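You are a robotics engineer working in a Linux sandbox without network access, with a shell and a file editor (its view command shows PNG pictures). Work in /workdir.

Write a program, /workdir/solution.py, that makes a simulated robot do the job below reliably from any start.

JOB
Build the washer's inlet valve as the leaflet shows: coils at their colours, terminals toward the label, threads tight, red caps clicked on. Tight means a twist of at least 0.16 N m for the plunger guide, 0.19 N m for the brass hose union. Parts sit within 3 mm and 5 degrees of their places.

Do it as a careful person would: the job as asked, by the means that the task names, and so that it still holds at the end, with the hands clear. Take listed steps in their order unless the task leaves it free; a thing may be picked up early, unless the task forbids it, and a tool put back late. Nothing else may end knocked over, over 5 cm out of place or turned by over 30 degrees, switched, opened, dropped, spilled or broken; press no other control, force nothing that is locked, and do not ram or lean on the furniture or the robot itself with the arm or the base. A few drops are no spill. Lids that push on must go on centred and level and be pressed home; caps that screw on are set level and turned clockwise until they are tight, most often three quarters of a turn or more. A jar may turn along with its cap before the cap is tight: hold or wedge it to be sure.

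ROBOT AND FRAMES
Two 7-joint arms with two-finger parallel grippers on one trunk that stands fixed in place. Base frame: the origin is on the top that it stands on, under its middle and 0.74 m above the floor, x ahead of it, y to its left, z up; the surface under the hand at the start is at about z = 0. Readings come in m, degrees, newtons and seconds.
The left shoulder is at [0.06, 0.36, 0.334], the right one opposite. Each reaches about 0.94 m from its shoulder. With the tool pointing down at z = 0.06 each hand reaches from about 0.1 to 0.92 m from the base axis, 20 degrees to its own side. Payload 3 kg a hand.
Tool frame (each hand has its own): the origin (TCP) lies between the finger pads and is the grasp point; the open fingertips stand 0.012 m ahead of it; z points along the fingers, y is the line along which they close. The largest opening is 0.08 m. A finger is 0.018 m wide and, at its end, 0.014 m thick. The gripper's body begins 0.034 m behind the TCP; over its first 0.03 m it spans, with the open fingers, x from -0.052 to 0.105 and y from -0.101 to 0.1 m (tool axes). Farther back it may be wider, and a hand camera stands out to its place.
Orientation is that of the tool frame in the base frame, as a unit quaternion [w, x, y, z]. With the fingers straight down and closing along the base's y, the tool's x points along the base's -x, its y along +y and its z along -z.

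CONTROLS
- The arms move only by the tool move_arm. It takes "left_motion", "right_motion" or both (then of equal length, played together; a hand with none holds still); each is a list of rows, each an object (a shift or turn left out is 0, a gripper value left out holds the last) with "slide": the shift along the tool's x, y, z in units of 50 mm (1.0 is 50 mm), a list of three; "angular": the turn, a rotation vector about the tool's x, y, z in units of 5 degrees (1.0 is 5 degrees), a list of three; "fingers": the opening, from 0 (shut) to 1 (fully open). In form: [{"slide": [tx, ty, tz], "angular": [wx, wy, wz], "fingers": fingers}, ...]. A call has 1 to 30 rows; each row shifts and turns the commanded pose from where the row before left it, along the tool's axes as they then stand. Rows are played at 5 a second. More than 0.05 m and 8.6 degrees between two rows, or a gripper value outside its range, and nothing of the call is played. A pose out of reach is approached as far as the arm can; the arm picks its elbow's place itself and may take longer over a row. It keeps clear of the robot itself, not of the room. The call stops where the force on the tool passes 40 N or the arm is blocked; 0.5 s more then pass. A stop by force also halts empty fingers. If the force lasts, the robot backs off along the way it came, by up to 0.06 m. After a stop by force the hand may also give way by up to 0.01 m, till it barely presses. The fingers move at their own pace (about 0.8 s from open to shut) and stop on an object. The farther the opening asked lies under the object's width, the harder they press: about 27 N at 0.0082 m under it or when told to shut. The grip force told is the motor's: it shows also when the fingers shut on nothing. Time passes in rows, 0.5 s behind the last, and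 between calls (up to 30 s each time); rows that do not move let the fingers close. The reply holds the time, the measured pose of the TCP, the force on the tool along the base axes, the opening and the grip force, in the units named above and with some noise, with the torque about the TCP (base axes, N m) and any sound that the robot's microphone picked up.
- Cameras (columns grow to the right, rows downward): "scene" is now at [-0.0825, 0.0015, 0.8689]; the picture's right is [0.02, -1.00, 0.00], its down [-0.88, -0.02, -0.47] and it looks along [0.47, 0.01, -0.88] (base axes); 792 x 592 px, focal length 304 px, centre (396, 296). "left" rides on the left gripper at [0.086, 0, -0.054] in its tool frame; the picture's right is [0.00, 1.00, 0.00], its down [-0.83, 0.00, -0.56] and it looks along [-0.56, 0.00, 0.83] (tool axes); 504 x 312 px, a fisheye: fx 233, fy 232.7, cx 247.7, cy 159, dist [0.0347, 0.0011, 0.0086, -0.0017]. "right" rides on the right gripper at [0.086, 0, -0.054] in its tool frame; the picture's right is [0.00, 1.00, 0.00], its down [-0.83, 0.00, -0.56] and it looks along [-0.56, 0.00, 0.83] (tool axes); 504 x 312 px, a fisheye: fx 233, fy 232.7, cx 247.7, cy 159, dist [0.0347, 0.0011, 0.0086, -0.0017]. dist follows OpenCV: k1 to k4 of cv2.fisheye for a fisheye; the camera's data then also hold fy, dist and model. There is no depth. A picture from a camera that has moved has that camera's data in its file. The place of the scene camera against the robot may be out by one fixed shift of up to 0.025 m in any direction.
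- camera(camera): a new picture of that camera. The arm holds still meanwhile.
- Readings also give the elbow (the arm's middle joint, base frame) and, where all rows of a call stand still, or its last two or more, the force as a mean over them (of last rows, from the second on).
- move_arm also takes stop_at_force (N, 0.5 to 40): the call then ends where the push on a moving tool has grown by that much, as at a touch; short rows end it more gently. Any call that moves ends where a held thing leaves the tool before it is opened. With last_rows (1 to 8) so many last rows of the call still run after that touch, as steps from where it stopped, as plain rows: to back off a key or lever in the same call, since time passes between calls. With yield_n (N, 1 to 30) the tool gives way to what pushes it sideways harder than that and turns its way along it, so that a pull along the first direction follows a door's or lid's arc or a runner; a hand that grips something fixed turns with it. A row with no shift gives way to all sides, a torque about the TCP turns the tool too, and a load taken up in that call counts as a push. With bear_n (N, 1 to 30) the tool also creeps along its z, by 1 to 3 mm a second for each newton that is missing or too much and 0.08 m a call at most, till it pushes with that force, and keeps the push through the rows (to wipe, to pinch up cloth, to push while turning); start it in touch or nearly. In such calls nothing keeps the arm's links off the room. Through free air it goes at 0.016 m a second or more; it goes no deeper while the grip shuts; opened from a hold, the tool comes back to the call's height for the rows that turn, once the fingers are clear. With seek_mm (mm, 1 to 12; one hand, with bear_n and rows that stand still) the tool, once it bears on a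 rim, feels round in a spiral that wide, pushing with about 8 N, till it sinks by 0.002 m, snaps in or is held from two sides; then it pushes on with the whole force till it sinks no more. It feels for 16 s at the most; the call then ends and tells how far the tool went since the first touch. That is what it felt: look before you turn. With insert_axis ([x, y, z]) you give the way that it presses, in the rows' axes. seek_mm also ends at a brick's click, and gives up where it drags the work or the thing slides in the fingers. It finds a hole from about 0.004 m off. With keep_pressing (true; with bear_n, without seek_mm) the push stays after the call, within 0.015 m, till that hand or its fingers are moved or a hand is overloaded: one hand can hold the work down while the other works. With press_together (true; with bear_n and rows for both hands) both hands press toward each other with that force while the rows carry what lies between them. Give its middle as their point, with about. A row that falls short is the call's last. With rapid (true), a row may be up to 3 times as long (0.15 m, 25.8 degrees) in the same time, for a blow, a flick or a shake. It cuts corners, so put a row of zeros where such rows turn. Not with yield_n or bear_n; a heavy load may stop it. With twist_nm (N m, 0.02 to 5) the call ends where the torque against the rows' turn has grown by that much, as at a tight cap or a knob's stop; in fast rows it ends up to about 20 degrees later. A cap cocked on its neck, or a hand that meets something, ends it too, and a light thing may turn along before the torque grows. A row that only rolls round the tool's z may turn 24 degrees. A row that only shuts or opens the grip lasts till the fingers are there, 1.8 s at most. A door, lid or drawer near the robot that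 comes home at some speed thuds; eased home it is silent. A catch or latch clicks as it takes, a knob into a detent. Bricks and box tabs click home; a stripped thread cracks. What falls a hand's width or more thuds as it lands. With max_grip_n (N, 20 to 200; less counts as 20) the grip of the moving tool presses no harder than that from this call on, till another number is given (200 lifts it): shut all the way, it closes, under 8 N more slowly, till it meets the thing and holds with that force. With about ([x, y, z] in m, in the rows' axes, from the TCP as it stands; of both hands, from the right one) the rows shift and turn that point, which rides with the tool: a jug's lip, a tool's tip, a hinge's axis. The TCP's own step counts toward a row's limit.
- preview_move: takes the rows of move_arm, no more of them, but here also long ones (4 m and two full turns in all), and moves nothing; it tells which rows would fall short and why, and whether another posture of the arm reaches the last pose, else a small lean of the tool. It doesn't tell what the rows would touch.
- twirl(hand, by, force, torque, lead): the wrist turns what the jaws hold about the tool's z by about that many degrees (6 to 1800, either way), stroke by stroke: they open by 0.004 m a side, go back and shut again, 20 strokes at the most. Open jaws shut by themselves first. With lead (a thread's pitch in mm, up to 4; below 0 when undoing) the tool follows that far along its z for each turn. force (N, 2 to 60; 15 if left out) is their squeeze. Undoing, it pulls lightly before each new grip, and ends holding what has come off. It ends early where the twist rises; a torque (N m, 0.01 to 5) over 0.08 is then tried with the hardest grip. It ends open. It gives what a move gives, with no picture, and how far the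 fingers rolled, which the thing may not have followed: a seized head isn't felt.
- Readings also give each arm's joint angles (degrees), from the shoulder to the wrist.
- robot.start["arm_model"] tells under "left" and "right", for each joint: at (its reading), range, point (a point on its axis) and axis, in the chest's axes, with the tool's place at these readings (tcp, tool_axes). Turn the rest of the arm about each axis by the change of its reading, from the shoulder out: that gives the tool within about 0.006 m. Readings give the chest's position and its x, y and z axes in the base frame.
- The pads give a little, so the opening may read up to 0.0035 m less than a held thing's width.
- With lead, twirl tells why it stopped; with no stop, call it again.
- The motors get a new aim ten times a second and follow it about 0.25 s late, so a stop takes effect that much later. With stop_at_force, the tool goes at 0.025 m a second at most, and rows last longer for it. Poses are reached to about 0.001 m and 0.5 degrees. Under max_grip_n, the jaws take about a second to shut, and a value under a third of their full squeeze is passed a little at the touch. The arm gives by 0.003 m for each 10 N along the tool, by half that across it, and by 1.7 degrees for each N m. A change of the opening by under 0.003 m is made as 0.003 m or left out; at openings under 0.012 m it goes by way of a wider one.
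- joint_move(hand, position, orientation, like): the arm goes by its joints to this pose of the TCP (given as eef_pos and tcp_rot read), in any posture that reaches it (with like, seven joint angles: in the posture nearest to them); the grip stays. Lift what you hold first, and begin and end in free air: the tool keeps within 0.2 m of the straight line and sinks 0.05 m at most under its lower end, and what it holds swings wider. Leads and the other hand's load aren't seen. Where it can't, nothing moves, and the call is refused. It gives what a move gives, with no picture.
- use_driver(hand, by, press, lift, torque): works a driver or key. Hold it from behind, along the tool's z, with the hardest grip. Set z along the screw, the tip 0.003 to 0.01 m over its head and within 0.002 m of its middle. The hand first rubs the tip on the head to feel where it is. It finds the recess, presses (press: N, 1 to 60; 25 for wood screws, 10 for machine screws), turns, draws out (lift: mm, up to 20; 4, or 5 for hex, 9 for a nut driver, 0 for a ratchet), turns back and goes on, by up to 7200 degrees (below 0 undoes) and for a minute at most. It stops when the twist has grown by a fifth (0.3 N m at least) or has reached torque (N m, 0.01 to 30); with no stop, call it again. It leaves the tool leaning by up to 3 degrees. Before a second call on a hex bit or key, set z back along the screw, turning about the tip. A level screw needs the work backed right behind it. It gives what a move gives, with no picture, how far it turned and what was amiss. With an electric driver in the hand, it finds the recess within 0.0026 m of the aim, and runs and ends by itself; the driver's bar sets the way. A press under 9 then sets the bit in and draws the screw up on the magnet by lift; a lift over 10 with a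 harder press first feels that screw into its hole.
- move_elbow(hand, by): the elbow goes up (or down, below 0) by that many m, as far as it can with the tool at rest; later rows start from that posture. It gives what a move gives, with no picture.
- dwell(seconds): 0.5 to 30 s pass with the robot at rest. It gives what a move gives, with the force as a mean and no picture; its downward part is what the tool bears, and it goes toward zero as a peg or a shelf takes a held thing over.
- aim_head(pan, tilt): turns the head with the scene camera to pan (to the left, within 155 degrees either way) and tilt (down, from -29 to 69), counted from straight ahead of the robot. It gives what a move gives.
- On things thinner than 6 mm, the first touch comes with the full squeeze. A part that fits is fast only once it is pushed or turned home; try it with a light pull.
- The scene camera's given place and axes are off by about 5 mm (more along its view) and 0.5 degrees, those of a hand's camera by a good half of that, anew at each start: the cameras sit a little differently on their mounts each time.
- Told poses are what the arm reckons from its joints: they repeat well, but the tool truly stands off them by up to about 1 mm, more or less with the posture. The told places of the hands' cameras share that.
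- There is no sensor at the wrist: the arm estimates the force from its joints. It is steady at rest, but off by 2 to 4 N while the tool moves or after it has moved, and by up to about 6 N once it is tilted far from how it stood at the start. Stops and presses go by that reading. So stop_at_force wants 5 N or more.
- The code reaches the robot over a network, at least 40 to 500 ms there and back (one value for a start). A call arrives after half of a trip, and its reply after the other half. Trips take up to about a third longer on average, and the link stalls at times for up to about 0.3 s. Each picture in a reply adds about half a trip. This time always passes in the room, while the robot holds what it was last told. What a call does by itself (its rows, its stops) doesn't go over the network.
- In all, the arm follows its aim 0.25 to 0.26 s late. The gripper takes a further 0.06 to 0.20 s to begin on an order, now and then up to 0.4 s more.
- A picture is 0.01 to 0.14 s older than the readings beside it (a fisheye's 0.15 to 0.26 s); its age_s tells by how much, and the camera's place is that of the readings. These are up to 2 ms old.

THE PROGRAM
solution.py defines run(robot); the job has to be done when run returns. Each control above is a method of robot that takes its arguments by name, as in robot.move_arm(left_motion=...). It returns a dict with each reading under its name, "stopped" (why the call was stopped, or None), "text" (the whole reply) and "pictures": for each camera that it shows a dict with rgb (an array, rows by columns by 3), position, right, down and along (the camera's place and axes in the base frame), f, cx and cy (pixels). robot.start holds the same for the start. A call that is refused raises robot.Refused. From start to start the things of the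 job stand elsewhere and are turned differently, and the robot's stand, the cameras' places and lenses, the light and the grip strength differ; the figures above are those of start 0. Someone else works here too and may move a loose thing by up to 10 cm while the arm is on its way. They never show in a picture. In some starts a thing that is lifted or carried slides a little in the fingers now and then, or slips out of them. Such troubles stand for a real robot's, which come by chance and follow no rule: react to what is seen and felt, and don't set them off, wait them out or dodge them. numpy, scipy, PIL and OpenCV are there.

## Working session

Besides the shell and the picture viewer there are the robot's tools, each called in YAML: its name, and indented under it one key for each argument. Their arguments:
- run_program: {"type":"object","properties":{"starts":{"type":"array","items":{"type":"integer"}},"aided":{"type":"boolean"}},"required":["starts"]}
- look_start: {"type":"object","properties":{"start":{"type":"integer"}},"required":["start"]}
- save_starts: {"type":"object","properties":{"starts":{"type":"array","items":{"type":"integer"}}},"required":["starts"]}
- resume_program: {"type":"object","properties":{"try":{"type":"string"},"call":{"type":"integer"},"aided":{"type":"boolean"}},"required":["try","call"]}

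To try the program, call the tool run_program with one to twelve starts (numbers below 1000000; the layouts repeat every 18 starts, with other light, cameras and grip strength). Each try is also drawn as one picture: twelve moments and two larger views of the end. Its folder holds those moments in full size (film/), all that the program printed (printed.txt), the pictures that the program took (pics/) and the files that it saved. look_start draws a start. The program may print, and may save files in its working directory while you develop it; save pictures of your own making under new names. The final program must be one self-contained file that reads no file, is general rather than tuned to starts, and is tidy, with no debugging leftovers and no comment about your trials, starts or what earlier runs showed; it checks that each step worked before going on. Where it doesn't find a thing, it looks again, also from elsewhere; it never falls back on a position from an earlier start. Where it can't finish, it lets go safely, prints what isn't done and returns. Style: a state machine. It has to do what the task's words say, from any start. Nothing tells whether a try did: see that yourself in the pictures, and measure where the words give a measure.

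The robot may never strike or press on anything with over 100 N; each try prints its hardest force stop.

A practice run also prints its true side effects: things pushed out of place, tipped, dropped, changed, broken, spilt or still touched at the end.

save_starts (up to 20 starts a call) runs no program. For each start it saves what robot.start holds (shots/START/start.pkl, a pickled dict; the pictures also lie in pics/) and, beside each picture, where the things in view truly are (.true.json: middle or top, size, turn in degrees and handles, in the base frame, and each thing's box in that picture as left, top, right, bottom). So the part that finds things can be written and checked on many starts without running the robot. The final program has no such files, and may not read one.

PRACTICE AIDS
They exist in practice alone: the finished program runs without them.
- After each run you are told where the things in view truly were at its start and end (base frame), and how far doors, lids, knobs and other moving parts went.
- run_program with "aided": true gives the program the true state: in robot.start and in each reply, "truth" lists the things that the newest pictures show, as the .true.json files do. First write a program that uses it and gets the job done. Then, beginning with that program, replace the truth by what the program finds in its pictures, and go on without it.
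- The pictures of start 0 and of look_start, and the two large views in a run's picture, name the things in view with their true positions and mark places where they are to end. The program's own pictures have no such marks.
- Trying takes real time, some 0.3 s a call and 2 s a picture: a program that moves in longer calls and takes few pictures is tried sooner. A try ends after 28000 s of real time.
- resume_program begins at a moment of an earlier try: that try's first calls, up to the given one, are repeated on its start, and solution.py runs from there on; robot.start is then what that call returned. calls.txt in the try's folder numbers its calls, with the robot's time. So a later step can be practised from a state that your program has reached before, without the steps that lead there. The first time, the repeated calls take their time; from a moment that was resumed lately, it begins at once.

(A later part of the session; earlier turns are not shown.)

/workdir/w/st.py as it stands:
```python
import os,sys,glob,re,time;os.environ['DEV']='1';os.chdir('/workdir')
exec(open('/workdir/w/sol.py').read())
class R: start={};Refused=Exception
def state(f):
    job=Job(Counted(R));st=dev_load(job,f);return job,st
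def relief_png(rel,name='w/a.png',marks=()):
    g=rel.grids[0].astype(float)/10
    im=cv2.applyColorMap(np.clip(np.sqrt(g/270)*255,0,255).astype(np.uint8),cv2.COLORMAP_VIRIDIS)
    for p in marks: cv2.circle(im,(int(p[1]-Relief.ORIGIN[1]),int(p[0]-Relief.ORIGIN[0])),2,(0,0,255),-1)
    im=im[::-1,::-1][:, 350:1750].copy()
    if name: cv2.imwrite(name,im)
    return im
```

```bash
cd /workdir; cat w/src/i_job.py
```

```text
# ---------------------------------------------------------------- the job

class State(Enum):
    FIND_VALVE = auto()
    SURVEY = auto()
    CHOOSE = auto()
    SEARCH = auto()
    INSPECT = auto()
    LOCATE = auto()
    DRAG = auto()
    GRASP = auto()
    INSERT = auto()
    SET_DOWN = auto()
    CHECK = auto()
    SQUARE = auto()
    RUN_DOWN = auto()
    TIGHTEN = auto()
    RECOVER = auto()
    FINISH = auto()
    DONE = auto()


class Job:
    """Each state is a method of the same name that gives the next state. A Trouble leads to RECOVER."""
    TRIES = 16        # so many plans and troubles are borne for one part
    SLIPPING = 22     # N: with this grip the fingers slip on a nut at about twice the twist that counts as tight

    def __init__(self, robot):
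        self.robot, self.bench = robot, Bench(robot)
        self.steps = None                       # what is still to be fitted
        self.plan, self.origin = None, None     # the move under way, and where its part was taken from
        self.hold = None                        # the part's pose in the tool's frame
        self.near_view, self.valve = None, None
        self.leads, self.mirages = [], []       # where to look for missing parts, and where one was seen but not got
        self.doubtful = False                   # whether a fitted part may have been knocked off
        self.resume, self.tries = State.FIND_VALVE, 0

    def run(self):
        state = State.FIND_VALVE
        state = dev_resume(self, state)  #DBG
        while state is not State.DONE:
            dev_save(self, state)  #DBG
            try:
                state = getattr(self, state.name.lower())()
            except (Trouble, self.robot.Refused) as trouble:
                print(f'{state.name}: {trouble}')
                say(f'!! {state.name}: {trouble}')  #DBG
                self.tries += 1
                self.doubtful |= state in (State.INSERT, State.CHECK, State.SET_DOWN, State.DRAG)
                if isinstance(trouble, Dropped) and self.hold is not None:
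                    self.hold = None
                    self.lose(self.arm.pose[:3, 3])
                state = State.DONE if state is State.FINISH else State.RECOVER if self.tries < self.TRIES else State.FINISH
        if self.steps is None:
            print('Not done: nothing has been fitted.')
        elif self.steps:
            print('Not done:', ', '.join(place.kind.name for step in self.steps for place in step))
        else:
            print('The inlet valve is built.')

    @property
    def arm(self):
        return self.bench.arm

    def find_valve(self):
        """Looks with the head, with the arms put elsewhere each time, till the valve shows plainly."""
        bench, found = self.bench, []
        lookouts = [(), *((arm, arm.parking) for arm in bench.arms[::-1]),
                    *((arm, tool_pose((420, 50 * arm.sign, 380), -40 * arm.sign)) for arm in bench.arms)]
        bench.arm, bench.valve, bench.ground = None, None, TALLEST
        for lookout in lookouts:
            if lookout:
                for arm in bench.arms:
                    if arm is not lookout[0]:
                        bench.park(arm)
                bench.travel(*lookout)
            view = View(self.robot.camera(camera='scene')['pictures']['scene'])
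            found.append(find_valve(view, (220, -750), (560, 750), 3, (-8, 0, 8)))
            say('scene', found[-1][0], found[-1][1].pose[:2, 3])  #DBG
            if found[-1][0] > 0.3:
                break
        bench.valve = max(found, key=lambda pair: pair[0])[1]
        bench.ground = np.maximum(wall(bench.valve, 150), 115)
        if not bench.able():
            raise Trouble('no valve is seen within reach')
        bench.use(min(bench.able(), key=lambda arm: length(bench.valve.pose[:2, 3] - arm.shoulder)))
        self.resume = State.SURVEY
        return State.SURVEY

    def survey(self):
        """Finds the bar, the trays, the free bench, the parts on the trays and the colours of the seats."""
        bench, valve = self.bench, self.bench.valve
        views, yaw = list(bench.views), heading(valve.pose[:, 0])
        for side in (1, -1):
            views += bench.look_at(apply(valve.pose, (-40, 270 * side, 0)), 300, yaw + 20 * self.tries)
            if side > 0:
                views += bench.look_at(apply(valve.pose, (-20, 0, 30)), 200, yaw + 20 * self.tries, 15)
        colours = seat_colours(views, valve)
        bars = spot(views, BAR.shape, [turn('z', yaw + turned) for turned in range(-30, 31, 4)],
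                    apply(valve.pose, grid((60, -90), (170, 90), 2.5)) + REST_TOP * UP, 1, [valve])
        if not colours or not bars or bars[0][0] < BAR.least:
            raise Trouble('the bar or the coloured dots are not seen')
        bench.loose = [Part(BAR.shape, bars[0][1].pose, BAR)]
        bench.stands = [Thing(RESTS, shift(z=-REST_TOP) @ bars[0][1].pose)]
        bench.trays, _ = map_bench(views, valve, bench.loose + bench.stands)
        if len(bench.trays) < 2:
            raise Trouble('the trays are not seen')
        bench.ground = wall(valve, 150) + 70
        close = [view for tray in bench.trays for view in self.look_over(tray)]
        bench.trays, bench.ground = map_bench(views + close, valve, bench.loose + bench.stands)
        self.steps = leaflet(colours)
        places = np.vstack([apply(tray.pose, grid(*(tray.shape.boxes[0][:2].T * 0.9), 1.5)) for tray in bench.trays])
        bench.loose += find_parts(close, self.missing(), places + TRAY_FLOOR * UP, [valve])
        bench.stands += [Thing(HOLDER, part.pose) for part in bench.loose if part.kind is PLUNGER]
        say('survey', colours, [kind.name for kind in self.missing()], self.arm.reading['time'])  #DBG
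        self.lose(*(apply(tray.pose, (along, 0, 0)) for tray in bench.trays for along in (-70, 70)))
        self.tries = 0
        return State.CHOOSE

    def look_over(self, tray):
        ends = sorted((apply(tray.pose, (along, 0, 10)) for along in (-85, 0, 85)), key=lambda point: point[0])
        return [view for point in ends for view in self.bench.look_at(point, 190)]

    def lose(self, *points):
        """Notes that parts may be missing: they are to be looked for round the points, and then all over the bench."""
        everywhere = apply(self.bench.valve.pose, grid((-200, -320), (120, 320), 160))
        self.leads = 2 * [*points, *sorted(everywhere, key=lambda point: length(point - points[0]))]

    def missing(self):
        kinds = [place.kind for step in self.steps for place in step]
        for part in self.bench.loose:
            kinds.remove(part.kind)
        return kinds

    def seat(self, place, height, valve=None):
        """The pose of a part at its place, with its foot at that height."""
        return (self.bench.valve.pose if valve is None else valve) @ shift(z=height - place.kind.home) @ place.pose

    def place_for(self, part):
        """The next open place of a part's kind. A part that is at such a place stays with it."""
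        return min((place for step in self.steps for place in step if place.kind is part.kind),
                   key=lambda place: apart(self.seat(place, 0), part.pose) > 25)

    def seats(self, part):
        """The poses in which a part may come to rest at its place."""
        kind = part.kind
        twins = kind.twins if kind is BAR else [np.eye(4)] if kind.sides else [turn('z', yaw) for yaw in range(0, 360, 15)]
        return [self.seat(self.place_for(part), kind.rest) @ twin for twin in twins]

    def next_plan(self):
        """The plan to go on with, or None.

        The bar is moved first of all if the coils would keep the hand from it. A part that lies on the valve goes before
        the others of its step. A part that can't be fitted as it is taken is set down elsewhere first, and one that
        can't be taken is drawn out of its corner."""
        bench = self.bench
        earlier = [place for step in itertools.takewhile(lambda step: step[0].kind is not BAR, self.steps) for place in step]
        for bar in (part for part in bench.loose if part.kind is BAR and earlier):
            left = [part for part in bench.loose if part is not bar and all(part.kind is not place.kind for place in earlier)]
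            built = [Thing(place.shape, self.seat(place, place.kind.home)) for place in earlier]
            later = Relief(bench.ground, [bench.valve, *bench.trays, *bench.stands, *bench.fitted, *left, *built])
            plan = None if bench.fitting(bar, self.seats(bar), later) else bench.shunt(bar, self.seats(bar), later)
            if plan:
                return plan
        parts = [part for part in bench.loose if any(part.kind is place.kind for place in self.steps[0])]
        parts = [part for part in parts if part.pose[2, 3] > 30] or parts
        plans = [bench.fitting(part, self.seats(part), bench.relief(part)) for part in parts]
        plans = [replace(plan, place=self.place_for(plan.part)) for plan in plans if plan]
        if not any(plans):
            plans = [bench.shunt(part, self.seats(part), bench.relief(part)) for part in parts]
        if not any(plans):
            plans = [bench.drag(part) for part in parts]
        return min(filter(None, plans), key=lambda plan: plan.cost, default=None)

    def choose(self):
        """Picks the next move, and makes sure that the arm reaches both its ends."""
        self.resume = State.CHOOSE
        if self.steps and self.missing() and self.leads:
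            return State.SEARCH
        if self.doubtful:
            return State.INSPECT
        self.tries += 1
        if not self.steps or self.tries > self.TRIES:
            return State.FINISH
        for _ in range(20):
            self.plan = self.next_plan()
            if not self.plan:
                break
            p = self.plan; say(f'== [{self.robot.n}] {p.part.kind.name} t{p.arm.reading["time"]:.0f}', p.arm.side, f'cost {p.cost:.0f} at', p.part.pose[:3, 3], f'lean {lean(p.part.pose):.0f}>{lean(p.target):.0f} yaw {p.arm.split(p.take)[0]:.0f}>{p.arm.split(p.target @ p.grip)[0]:.0f} tilt {np.degrees(np.arcsin(p.take[2, 0])):.0f}>{np.degrees(np.arcsin((p.target @ p.grip)[2, 0])):.0f} aside {p.aside} to', p.target[:3, 3], 'q3', p.arm.reading[p.arm.side + '_joint angles'][2])  #DBG
            if self.bench.rehearse(self.plan):
                return State.LOCATE
        if not self.plan and not any(arm.barred for arm in self.bench.arms):
            print('The next part is not found or can not be taken.')
            return State.FINISH
        for arm in self.bench.arms:
            arm.barred.clear()
        self.tries += 3
        raise Trouble('no arm reaches the next part')

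    def haunts(self, kind, centre, radius, step):
        """Where round a centre a stray part may have its foot: on any surface, in a holder, or part way into its seat."""
        nooks = [self.seat(place, height)[:3, 3] + offset for place in self.steps[0] if place.kind is kind
                 for height in np.arange(kind.rest, kind.entry, 3) for offset in grid((-4, -4), (4, 4), 2)]
        nooks += [stand.pose[:3, 3] for stand in self.bench.stands if stand.shape is HOLDER and kind is PLUNGER
                  and all(apart(stand.pose, part.pose) > 5 for part in self.bench.loose)]
        return np.vstack([self.bench.surface(centre, radius, step), *(nook for nook in nooks if length((nook - centre)[:2]) < radius)])

    def search(self):
        """Looks round the next lead for the missing parts, and at each likely one again from close by."""
        bench, centre = self.bench, self.leads.pop(0)
        if len(bench.surface(centre, 120, 10)) < 40:
            return State.CHOOSE
        views = bench.look_round(centre * (1, 1, 0) + 20 * UP, 220, 40 * len(self.leads) + np.array([0, 120, 240]))
        for kind in self.missing():
            found = find_stray(views, kind, lies(kind), self.haunts(kind, centre, 120, 2), bench.others() + bench.stands, 5)
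            say(f'search {kind.name}', centre, *(f'{score:.2f}@{thing.middle.round()}/{lean(thing.pose):.0f}' for score, thing in found))  #DBG
            found = [thing for score, thing in found if score > 0.15 and sum(length(thing.middle - point) < 10 for point in self.mirages) < 3]
            best, part = 0.33 if kind is PLUNGER else 0.29, None
            for thing in found[:3]:
                if best < 0.42:
                    best, part = max((best, part), self.confirm(thing, kind), key=lambda pair: pair[0])
            if part:
                bench.loose.append(settle(part, kind))
        return State.CHOOSE

    def confirm(self, thing, kind):
        """Looks at a thing from both its ends and from the side. Gives the score and the pose at which it is likeliest that kind."""
        bench = self.bench
        views = bench.look_round(thing.middle, 200 if kind is BAR else 120, heading(thing.pose[:, 2]) + np.array([0, 90, 180]), -20)
        others, foot = bench.others() + bench.stands, np.array([*thing.middle[:2], thing.skin[:, 2].min()])
        near = grid((-3, -3), (3, 3), 1)
        places = np.vstack([foot + near, self.haunts(kind, foot, 6, 1)])
        groups = [[shift(*-foot) @ end.pose] for end in (thing, reverse(thing))[:2 if kind.shape.cones else 1]]
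        groups += [list(group) for _, group in itertools.groupby(lies(kind), lambda pose: round(lean(pose)))]
        found = [pair for group in groups for pair in find_stray(views, kind, group, places, others)]
        for _, thing in sorted(found, key=lambda pair: -pair[0])[:2]:
            found += [(0.9 * score, thing) for score, thing in find_stray(views, kind, propped(thing), near, others)]
        floor = min(places[:, 2]) - 2.5
        say('   confirm', *(f'{score:.2f}@{thing.middle.round(1)}/{lean(thing.pose):.0f}' for score, thing in found))  #DBG
        [snap('confirm', view, [t], t.middle, 60, 2) for view in views for _, t in sorted(found, key=lambda p: -p[0])[:1]]  #DBG
        return max((pair for pair in found if pair[1].skin[:, 2].min() > floor), key=lambda pair: pair[0], default=(0, None))

    def inspect(self):
        """Looks whether the parts that stand open on the valve are still there. One that is not has to be fitted again."""
        bench, self.doubtful = self.bench, False
        for part in bench.fitted[::-1]:
            uppermost = [other for other in bench.fitted if apart(other.pose, part.pose) < 1][-1]
            if part is uppermost and part.kind in (DIAPHRAGM, PLUNGER, STRAINER):
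                views = (view for yaw in (0, 70) for view in bench.look_at(part.middle, 130, yaw) or [None])
                if all(view and is_gone(view, part, bench.others(part), 3, 0.4) for view in views):
                    print(f'INSPECT: a {part.kind.name} has been knocked off')
                    say(f'!! INSPECT: a {part.kind.name} has been knocked off')  #DBG
                    bench.fitted.remove(part)
                    self.steps.insert(0, [Part(part.shape, inverse(bench.valve.pose) @ part.pose, part.kind)])
< truncated lines 257-280 >
...    part.pose = found[0][1].pose
        return State.GRASP if plan.width else State.DRAG

    def drag(self):
        """Puts the shut fingertips on the part and draws it along. It is then looked for anew."""
        plan, arm = self.plan, self.arm
        arm.fingers(0)
        arm.step(shift(z=15) @ plan.take)
        self.bench.loose.remove(plan.part)
        self.lose(plan.target[:3, 3])
        arm.lower(shift(z=-2) @ plan.take)
        say('   drag', six(plan.take, arm.pose), arm.reading['stopped'], arm.reading[arm.side + '_wrist_force'])  #DBG
        pressed = shift(z=-1) @ arm.pose
        arm.follow([pressed, *arm.line(pressed, shift(*(plan.target - plan.part.pose)[:2, 3]) @ pressed, 2)], stop_at_force=20)
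        say('   drag', six(plan.take, arm.pose), arm.reading['stopped'], arm.reading[arm.side + '_wrist_force'])  #DBG
        arm.rise(50)
        arm.barred.append(plan.take)
        return State.CHOOSE

    def grasp(self):
        """Comes down round the part, shuts the fingers on it and lifts it."""
        bench, plan, arm = self.bench, self.plan, self.arm
        part, kind = plan.part, plan.part.kind
        arm.fingers(plan.opening)
        arm.go(arm.line(arm.pose, shift(z=part.skin[:, 2].max() + 20 - plan.take[2, 3]) @ plan.take, 10))
        if arm.lower(plan.take, 2.5, 8) and arm.pose[2, 3] > plan.take[2, 3] + 2:
            say('   met', six(plan.take, arm.pose), arm.reading[arm.side + '_wrist_force'], arm.reading['stopped'])  #DBG
            arm.barred.append(plan.take)
            raise Trouble('the fingers met something on their way down')
        view = arm.look()
        before = part.pose  #DBG
        fit(part, [self.near_view, view], [1, 1, 0.7, 0, 0, 2 * bool(kind.sides)], bench.others(part), (2, 1.5, 1.2))
        snap('grasp', view, [part], part.middle)  #DBG
        say('   ends', rate([view], part), rate([view], reverse(part))) if not part.upright else None  #DBG
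        if kind is CAP and not part.upright and rate([view], reverse(part)) > 1.1 * rate([view], part):
            part.pose = reverse(part).pose
            raise Trouble('the cap lies the other way round')
        hold = inverse(arm.pose) @ part.pose
        say('   grasp', rate([view], part, bench.others(part)), 'refit', six(before, part.pose), 'off', six(inverse(plan.grip), hold))  #DBG
        hold[:3, :3], hold[1, 3] = inverse(plan.grip)[:3, :3], inverse(plan.grip)[1, 3]
        for _ in range(3):
            arm.fingers(kind.width - kind.squeeze)
            say('   width', arm.opening, plan.width, arm.reading[arm.side + '_grasp_force'])  #DBG
            if arm.opening < plan.width + 2 or not plan.place:
                break
            arm.fingers(plan.opening)      # a finger has caught the wider part below
            arm.rise(1.2)
            hold[:3, 3] -= 1.2 * arm.pose[2, :3]
        bench.loose.remove(part)
        self.origin = part.pose
        self.lose(part.middle)
        self.mirages.append(part.middle)
        if kind is not DIAPHRAGM and (not arm.holding or (plan.place and arm.opening < plan.width - 4)):
            raise Trouble(f'the fingers have not shut on the {kind.name} as they should')
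        if not arm.lift(24):
            raise Trouble(f'the {kind.name} does not come along')
        self.hold = hold
        self.look_in_hand()
        self.mirages.pop()
        return State.INSERT if plan.place else State.SET_DOWN

    @property
    def slid(self):
        """How far the part has sunk in the fingers."""
        return (self.arm.pose @ (inverse(self.plan.grip) - self.hold))[2, 3]

    def carry(self, target):
        """Takes the part to where it is clear over target, even if it slides on the way."""
        self.bench.travel(self.arm, shift(z=max(self.plan.clearance - self.slid, 12)) @ target @ inverse(self.hold), self.plan)

    def look_in_hand(self):
        """Takes a picture, and learns from it how the part sits in the fingers, in which it may have slid."""
        view, part, tool = self.arm.look(), self.plan.part, self.arm.pose
        part.pose = tool @ self.hold
        fit_height(part, [view], self.slid + np.arange(3, -self.plan.overlap - 1, -1))
        pivot = shift(*tool[:3, 3]) @ turn('z', heading(np.cross(tool[:3, 1], UP)))
        fit(part, [view], [0.5, 0.3, 0.5, 0, 1.5, 0.3 * bool(part.kind.sides)], reaches=(3, 2, 1.2, 1.2), pivot=pivot)
        say('   in hand', rate_edges([view], part), rate([view], part), six(pivot, part.pose @ inverse(tool @ self.hold) @ pivot), self.arm.opening, self.arm.reading[self.arm.side + '_grasp_force'])  #DBG
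        snap('hand', view, [part], part.middle, 70, 2)  #DBG
        if not self.arm.holding and (part.kind is not DIAPHRAGM or rate_edges([view], part) < 0.3):      # soft, it is hardly felt
            raise Dropped(f'the {part.kind.name} is not in the fingers')
        self.hold = inverse(tool) @ part.pose
        return view

    def refit_valve(self, view, others):
        """The valve's pose as the working arm reckons it here."""
        valve = Thing(VALVE, self.arm.valve)
        fit(valve, [view], [0.5, 0.5, 0.3, 0, 0, 0.15], [*self.bench.fitted, *others], (2, 1.5, 1.2))
        say('   valve', six(self.arm.valve, valve.pose))  #DBG
        return valve.pose

    def sink(self, target, leeway):
        """Lowers the part till it touches, and feels for the way in where it catches. Gives whether it got to the target."""
        arm = self.arm

        def over():
            return (arm.pose @ self.hold)[2, 3] - target[2, 3]

        arm.lower(shift(z=-2 - max(self.slid, 0)) @ target @ inverse(self.hold))
        say('   touch', over(), (arm.pose @ self.hold - target)[:2, 3], arm.reading[arm.side + '_wrist_force'], bool(arm.reading['stopped']), arm.heard)  #DBG
        if over() > leeway:
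            self.look_in_hand()
        for _ in range(3):
            if over() > leeway:
                arm.press(9, seek_mm=3)
                say('   seek', over(), (arm.pose @ self.hold - target)[:2, 3], arm.reading['stopped'], arm.heard)  #DBG
            if over() > leeway:
                arm.lower(shift(z=-2 - over()) @ arm.pose)
            if apart(arm.pose @ self.hold, target) > 5:
                return False
        return over() <= leeway

    def insert(self):
        """Lowers the part onto its place; a cap is pressed till it clicks."""
        arm, plan, kind = self.arm, self.plan, self.plan.part.kind
        self.carry(shift(z=kind.entry - kind.rest) @ plan.target)
        view = self.look_in_hand()
        if kind not in (DIAPHRAGM, PLUNGER) and rate_edges([view], plan.part) < 0.25:
            raise Trouble(f'the {kind.name} sits askew in the fingers')
        self.valve = self.refit_valve(view, [plan.part])
        snap('hover', view, [plan.part, Thing(VALVE, self.valve), *self.bench.fitted], None, s=2)  #DBG
        target = self.valve @ inverse(self.bench.valve.pose) @ plan.target
        for height, step in ((7, 2.5), (3, 1)):
            arm.lower(shift(z=kind.entry + height - kind.rest) @ target @ inverse(self.hold), step)
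        if not self.sink(target, 5 if kind is CAP else 1.5):
            arm.barred.append(plan.target @ plan.grip)
            raise Trouble(f'the {kind.name} does not go in')
        for force in (17, 24, 30):
            if kind is CAP and not arm.heard:
                arm.press(force)
                say('   press', force, (arm.pose @ self.hold - target)[:3, 3], arm.heard)  #DBG
        if kind is CAP and not arm.heard:
            raise Trouble('the cap does not click')
        self.resume = State.CHECK
        self.let_go()
        return State.CHECK

    def let_go(self):
        self.hold = None
        self.arm.fingers(self.plan.width + 6)
        self.arm.rise(self.plan.overlap + 25)

    def set_down(self):
        """Puts the part down. Unless it was upright all along, it is then looked for anew."""
        plan, part = self.plan, self.plan.part
        self.carry(shift(z=2) @ plan.target)
        self.look_in_hand()
        self.arm.lower(shift(z=4) @ plan.target @ inverse(self.hold), 2)
        self.sink(plan.target, 6)
        part.pose = shift(*(self.arm.pose @ self.hold - plan.target)[:2, 3]) @ plan.target
        self.lose(part.middle)
        if part.upright and part.shape is part.kind.shape:
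            self.bench.loose.append(part)
        self.let_go()
        return State.CHOOSE

    def seated(self, height):
        """The part if it shows at its place with its foot at that height, if need be from other sides too; else None."""
        bench, kind = self.bench, self.plan.part.kind
        due = self.seat(self.plan.place, height, self.valve)
        self.arm.fingers(60)
        views, others = [self.arm.look()], bench.others()
        for yaw in (0, -70, 70, None):
            part = Thing(kind.shape, due)
            fit_height(part, views, np.arange(-4, 13, 1.0), others)
            fit(part, views, [0.5, 0.5, 1.5, 0, 0, 3 * bool(kind.sides)], others)
            say('   check', rate_edges(views, part, others), rate(views, part, others), six(due, part.pose))  #DBG
            snap('check', views[-1], [part, *others[:1 + len(bench.fitted)]], part.middle, 90, 2)  #DBG
            if rate_edges(views, part, others) > 0.33 and apart(part.pose, due) < 1.5 and -3.5 < part.pose[2, 3] - height < 2:
                return part
            if yaw is not None:
                views += bench.look_at(part.middle, 130, yaw, unlike=views)
        return None

    def check(self):
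        """Looks whether the part stands at its place. If not, it is looked for like a fallen one."""
        kind = self.plan.part.kind
        part = self.seated(kind.rest)
        if not part:
            self.resume = State.CHOOSE
            self.lose(self.plan.target[:3, 3])
            raise Trouble(f'the {kind.name} is not seen at its place')
        if kind.sides == 4 and abs(heading((inverse(self.valve) @ part.pose)[:, 0])) > 1.3 + 0.15 * self.tries:
            return State.SQUARE
        return State.RUN_DOWN if kind.home < kind.rest else self.tick_off()

    def square(self):
        """Turns a coil true, which may roll on its guide as it is let go, by bringing the fingers just onto its faces."""
        arm, kind = self.plan.arm, self.plan.part.kind
        self.tries += 2
        if self.tries > self.TRIES:
            raise Trouble(f'the {kind.name} does not stay true')
        grip = self.seat(self.plan.place, kind.rest, self.valve) @ self.plan.grip
        self.bench.use(arm)
        arm.fingers(kind.width + 8)
        self.bench.travel(arm, shift(z=25) @ grip)
        if arm.lower(grip, 2) and arm.pose[2, 3] > grip[2, 3] + 1.5:
            raise Trouble('the fingers met something on their way down')
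        arm.fingers(kind.width)
        self.let_go()
        return State.CHECK

    def tick_off(self):
        place = self.plan.place
        self.bench.fitted.append(Part(place.shape, self.seat(place, place.kind.home), place.kind))
        self.steps[0].remove(place)
        self.steps = [step for step in self.steps if step]
        self.tries = 0
        return State.CHOOSE

    def straddle(self, grip, width, angle):
        """Brings the open fingers down round the part at its place, turned so that a stroke has room. Gives that pose."""
        arm, kind = self.plan.arm, self.plan.part.kind
        self.bench.use(arm)
        grip = self.bench.stroke(arm, grip, width + 8, angle)
        say('   stroke', arm.split(grip)[0], self.bench.relief().room(grip, width + 8))  #DBG
        arm.fingers(width + 10)
        self.bench.travel(arm, shift(z=kind.rest + kind.shape.height + 25 - grip[2, 3]) @ grip)
        if arm.lower(shift(z=9) @ grip, 2.5, 8) or (arm.lower(grip) and arm.pose[2, 3] > grip[2, 3] + 2):
            say('   met', six(grip, arm.pose), arm.reading[arm.side + '_wrist_force'], arm.reading['stopped'])  #DBG
            raise Trouble('the fingers met something on their way down')
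        return grip

    def run_down(self):
        """Spins the part down its thread by its slim top, which leaves room for long strokes."""
        self.resume = State.RUN_DOWN
        arm, kind = self.plan.arm, self.plan.part.kind
        angle, depth = 180 if kind is GUIDE else 80, kind.rest - kind.home
        grip = self.straddle(self.seat(self.plan.place, kind.rest, self.valve) @ grip_pose(kind, 0), kind.width, angle)
        for sunk in np.arange(0, depth + 1, PITCH * angle / 360):
            arm.step(shift(z=-min(sunk, depth)) @ grip)
            arm.fingers(0, self.SLIPPING)
            stopped = arm.screw(angle, 5)
            say('   run', sunk, stopped, arm.pose[2, 3] - grip[2, 3], arm.reading[arm.side + '_wrist_force'], arm.opening, arm.heard) if stopped or arm.heard else None  #DBG
            arm.fingers(kind.width + 8)
        arm.rise(kind.shape.height - kind.tips + 20)
        return State.TIGHTEN

    def tighten(self):
        """Turns the part by its nut till the twist rises twice running, and each time on till the fingers slip."""
        arm, kind = self.plan.arm, self.plan.part.kind
        grip = self.straddle(self.seat(self.plan.place, kind.home, self.valve) @ tool_pose((0, 0, kind.shape.height - 31)), NUT, 30)
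        rises = 0
        for _ in range(20):
            arm.fingers(0, self.SLIPPING)
            rises = rises + 1 if 'torque' in (arm.screw(20, 2, twist_nm=0.2) or '') else 0
            say('   turn', rises, six(grip, arm.pose), arm.opening, (arm.reading['stopped'] or '')[:60], arm.heard)  #DBG
            arm.screw(10, 2)
            arm.fingers(NUT + 8)
            if rises == 2:
                break
            arm.step(grip)
        arm.rise(68)
        if rises < 2 or not self.seated(kind.home):
            self.tries += 4
            raise Trouble(f'the {kind.name} is not tight at its seat')
        return self.tick_off()

    def recover(self):
        """Puts a part that is still held back where it came from; else lets go and takes the hand up."""
        if self.hold is not None:
            self.plan = replace(self.plan, target=self.origin, place=None)
            return State.SET_DOWN
        arm = self.arm
        if arm and arm.pose[2, 3] < 150:
            if arm.holding:
                arm.fingers(arm.opening + 8)
            arm.rise(min(50, 155 - arm.pose[2, 3]))
        return self.resume

    def finish(self):
        """Sets down what is still held, and parks the hands."""
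        if self.hold is not None:
            with contextlib.suppress(Trouble):
                self.arm.lower(shift(z=-self.arm.pose[2, 3]) @ self.arm.pose, 2)
            self.let_go()
        for arm in self.bench.arms:
            if arm.holding:
                arm.fingers(arm.opening + 8)
            try:
                self.bench.park(arm)
            except Trouble:
                self.bench.straighten(arm)
        return State.DONE


def run(robot):
    robot = Counted(robot)  #DBG
    Job(robot).run()
```

```bash
cd /workdir; cat w/mock.py; sed -n 250,285p w/src/i_job.py; cat w/src/z_dbg.py; nproc
```

```text
exec(open('/workdir/w/st.py').read())
import faulthandler;faulthandler.dump_traceback_later(1000)
import pickle
S=pickle.load(open('shots/4/start.pkl','rb'))
class Fake:
    class Refused(Exception): pass
    def __init__(s): s.start=S;s.r=dict(S);s.r['stopped']=None;s.r['heard']='snap'
    def pose(s,h):
        w,x,y,z=s.r[h+'_tcp_rot'];p=shift(*np.array(s.r[h+'_eef_pos'])*1000);p[:3,:3]=Rotation.from_quat([x,y,z,w]).as_matrix();return p
    def move_arm(s,**k):
        s.r=dict(s.r);s.r['stopped']='the torque grew' if 'twist_nm' in k else None
        for h in('left','right'):
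            for row in k.get(h+'_motion',[]):
                assert length(row.get('slide',[0]))<=1.001 and length(row.get('angular',[0]))<=(1.72 if length(row.get('angular',[0,0])[:2])>1e-3 else 4.8),row
                p=s.pose(h)@nudge([*np.array(row.get('slide',[0,0,0]))*50,*np.array(row.get('angular',[0,0,0]))*5])
                s.r[h+'_eef_pos']=p[:3,3]/1000;x,y,z,w=Rotation.from_matrix(p[:3,:3]).as_quat();s.r[h+'_tcp_rot']=[w,x,y,z]
                if 'fingers' in row:
                    o=row['fingers']*80;W=J.plan.width if J.plan else 0;s.r[h+'_gripper_width']=max(o,W)/1000;s.r[h+'_grasp_force']=20*(o<W)
        return s.r
    def preview_move(s,**k): return {'every row is in reach':1,'text':''}
    def dwell(s,**k): return s.r
    def joint_move(s,**k): return s.r
    def camera(s,camera):
        p=dict(S['pictures'][camera]);T=s.pose(camera);p['position']=apply(T,LENS)/1000
        for k,v in(('right',[0,1,0]),('down',[-.83,0,-.56]),('along',[-.56,0,.83])): p[k]=T[:3,:3]@v
        return {'pictures':{camera:p}}
F=Fake();J=Job(Counted(F));dev_load(J,sys.argv[1])
for a in J.bench.arms:
    a.reading=F.r
    if a.mount is None: a.mount=np.eye(4);a.valve=J.bench.valve.pose
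J.__dict__.update(leads=[],mirages=[],tries=0,resume=State.CHOOSE)
dev_save=lambda *a:None;snap=lambda *a,**k:None;dev_resume=lambda j,s:State.CHOOSE
_spot,_stray=spot,find_stray;TRUE={}
def spot(views,shape,att,places,count=1,others=(),twins=(np.eye(4),),spread=None):
    _spot(views,shape,att[:2],places[::9],1,others,twins,spread);return [(0.9,Thing(shape,shift(*places.mean(0))@att[0]))]
def find_stray(views,kind,att,places,others,count=1):
    _spot(views,FALLEN[kind][0],att[:2],places[::9],1,others,spread=(2,2,2,5,5,8));return [(0.9,Thing(FALLEN[kind][0],TRUE[kind]))]
rate_edges=lambda *a:0.9;fit=lambda *a,**k:None;fit_height=lambda *a:None;is_gone=lambda *a:False
_sd=Job.set_down
def sd(self):
    s=_sd(self);p=self.plan.part;TRUE[p.kind]=p.pose if lean(p.pose)>40 else shift(*p.pose[:2,3])@turn('z',heading(p.pose[:,1])-90);return s
Job.set_down=sd
drops=dict(x.split(':') for x in sys.argv[2:]);_carry=Job.carry
def carry(self,t):
    k=self.plan.part.kind
    if k.name in drops:
        x,y,tilt,yaw=eval(drops.pop(k.name));p=np.array([x,y,0.]);p[2]=Relief(0,[J.bench.valve,*J.bench.trays]).height(p)
        TRUE[k]=shift(*p)@turn('z',yaw)@min(lies(k),key=lambda q:abs(lean(q)-tilt));raise Dropped('mock')
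    _carry(self,t)
Job.carry=carry
_say=say;t0=time.time()
say=lambda *a:_say(f'{time.time()-t0:.0f}s',*a) if a[0].startswith(('==','!!')) and (a[0].startswith('!!') or 'lean 0>0' not in a[4]) else None
J.run()
            if part is uppermost and part.kind in (DIAPHRAGM, PLUNGER, STRAINER):
                views = (view for yaw in (0, 70) for view in bench.look_at(part.middle, 130, yaw) or [None])
                if all(view and is_gone(view, part, bench.others(part), 3, 0.4) for view in views):
                    print(f'INSPECT: a {part.kind.name} has been knocked off')
                    say(f'!! INSPECT: a {part.kind.name} has been knocked off')  #DBG
                    bench.fitted.remove(part)
                    self.steps.insert(0, [Part(part.shape, inverse(bench.valve.pose) @ part.pose, part.kind)])
                    self.lose(part.middle)
        return State.CHOOSE

    def locate(self):
        """Looks at the part and its neighbours from just above it."""
        bench, plan = self.bench, self.plan
        part, kind = plan.part, plan.part.kind
        bench.use(plan.arm)
        bench.travel(self.arm, shift(z=max(45, part.skin[:, 2].max() + 32 - plan.take[2, 3])) @ plan.take)
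        self.arm.fingers(80 if kind.sides else 50)
        view = self.near_view = self.arm.look()
        places, spread = part.pose[:3, 3] + grid((-6, -6), (6, 6), 1), (1.5, 1.5, 0, 0, 0, 6 * (kind.sides > 0 or not part.upright))
        found = spot([view], part.shape.bare, [attitude(part.pose)], places, 1, bench.others(part), spread=spread)
        gone = [other for other in bench.loose if other is not part and apart(other.pose, part.pose) < 100
                and is_gone(view, other, bench.others(other), 5, 0.8)]
        say('   locate', [(round(float(s), 2), six(part.pose, t.pose)) for s, t in found], [other.kind.name for other in gone])  #DBG
        if not found or found[0][0] < 0.3:
            gone.append(part)
        if gone:
            snap('lost', view, gone, part.middle, 150, 2)  #DBG
            bench.loose = [other for other in bench.loose if other not in gone]
            self.lose(*(other.pose[:3, 3] for other in gone))
            raise Trouble(f'the {gone[0].kind.name} is no longer where it was')
        part.pose = found[0][1].pose
        return State.GRASP if plan.width else State.DRAG

    def drag(self):
        """Puts the shut fingertips on the part and draws it along. It is then looked for anew."""
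        plan, arm = self.plan, self.arm
#DBG-FILE
import time as _time
np.set_printoptions(suppress=True, precision=1, linewidth=220)
import os as _os
def say(*a):
    t=' '.join(f'{x:.2f}' if isinstance(x,(float,np.floating)) else str(x) for x in a)
    if _os.getcwd()=='/workdir' and _os.environ.get('DEV'): print(t)
    else: open('log.txt','a').write(t+'\n')
_n=[0]
def snap(name,view,things,centre=None,r=60,s=3):
    im=view.rgb[...,::-1].astype(np.float32);o=np.zeros(2)
    if centre is not None:
        c=view.project(centre).astype(int);im=cv2.getRectSubPix(im,(2*r+1,2*r+1),(float(c[0]),float(c[1])));o=c-r
    im=cv2.resize(np.clip(im*230/np.percentile(im,98),0,255).astype(np.uint8),None,fx=s,fy=s,interpolation=cv2.INTER_CUBIC)
    for t in things:
        for p in ((view.edges(t,[u for u in things if u is not t]+view.covers)[1]-o+0.5)*s-0.5): cv2.circle(im,(int(round(p[0])),int(round(p[1]))),0,(0,255,255),-1)
    _n[0]+=1
    im=im[::-1,::-1].copy();cv2.putText(im,f'{_n[0]} {name}',(3,13),0,0.45,(0,0,255),1)
    cv2.imwrite(f'dbg_{_n[0]:03d}_{name.replace(" ","_")}.jpg',im)
def six(a,b):
    d=inverse(a)@b;return np.r_[d[:3,3],rotation_vector(d)]
import pickle as _pickle
RESUME=None;_t0=_os.times()[4]
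class Counted:
    def __init__(self,r): self._r=r;self.n=0;self.start=r.start;self.Refused=r.Refused
    def __getattr__(self,k):
        def f(**a):
            if self.n>1700 or _os.times()[4]-_t0>7000: raise SystemExit('dev limit')
            self.n+=1;return getattr(self._r,k)(**a)
        return f
def _table(job):
    t={'robot':job.robot,'VALVE':VALVE,'RESTS':RESTS,'HOLDER':HOLDER}
    t.update({k:v for k,v in globals().items() if isinstance(v,type) and k in ('Thing','Part','Shape','Arm','Bench','Plan','View','Kind')})
    for k in [DIAPHRAGM,PLUNGER,GUIDE,BAR,CAP,LIMITER,STRAINER,UNION,*COILS.values()]: t[k.name]=k;t[k.name+' shape']=k.shape
    t.update({'S'+s.name:s for s in State});t.update({k.name+' fallen':v[0] for k,v in FALLEN.items() if v[0] is not k.shape})
    return t
def dev_save(job,state):
    if state.name not in('CHOOSE','RECOVER','SEARCH','RUN_DOWN','TIGHTEN'): return
    ids={id(v):k for k,v in _table(job).items()}
    class P(_pickle.Pickler):
        def persistent_id(self,o): return ids.get(id(o))
    d=dict(job.__dict__);d['near_view']=None;views=job.bench.views;job.bench.views=[None]*bool(views);g=job.bench.ground
    first=not _os.path.exists('ground.npz')
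    if first and np.ndim(g): np.savez_compressed('ground.npz',g=np.float16(g))
    job.bench.ground=None
    P(open(f'st_{job.robot.n}.pkl','wb')).dump((state.name,job.robot.n,d));job.bench.views=views;job.bench.ground=g
    say(f'[{job.robot.n}]') if state.name!='CHOOSE' else None
def dev_dump(job,f,obj):
    ids={id(v):k for k,v in _table(job).items()}
    class P(_pickle.Pickler):
        def persistent_id(self,o): return ids.get(id(o))
    P(open(f,'wb')).dump(obj)
def dev_read(job,f):
    t=_table(job)
    class U(_pickle.Unpickler):
        def persistent_load(self,k): return t[k]
    return U(open(f,'rb')).load()
def dev_load(job,f):
    t=_table(job)
    class U(_pickle.Unpickler):
        def persistent_load(self,k): return t[k]
    name,n,d=U(open(f,'rb')).load();job.__dict__.update(d);job.bench.ground=np.load(_os.path.dirname(f)+'/ground.npz')['g'].astype(float)
    job.robot.n=n;return State[name]
def dev_resume(job,state):
    if not RESUME: return state
    state=dev_load(job,RESUME)
    for a in job.bench.arms: a.call('dwell',seconds=0.5)
    return state
2
```

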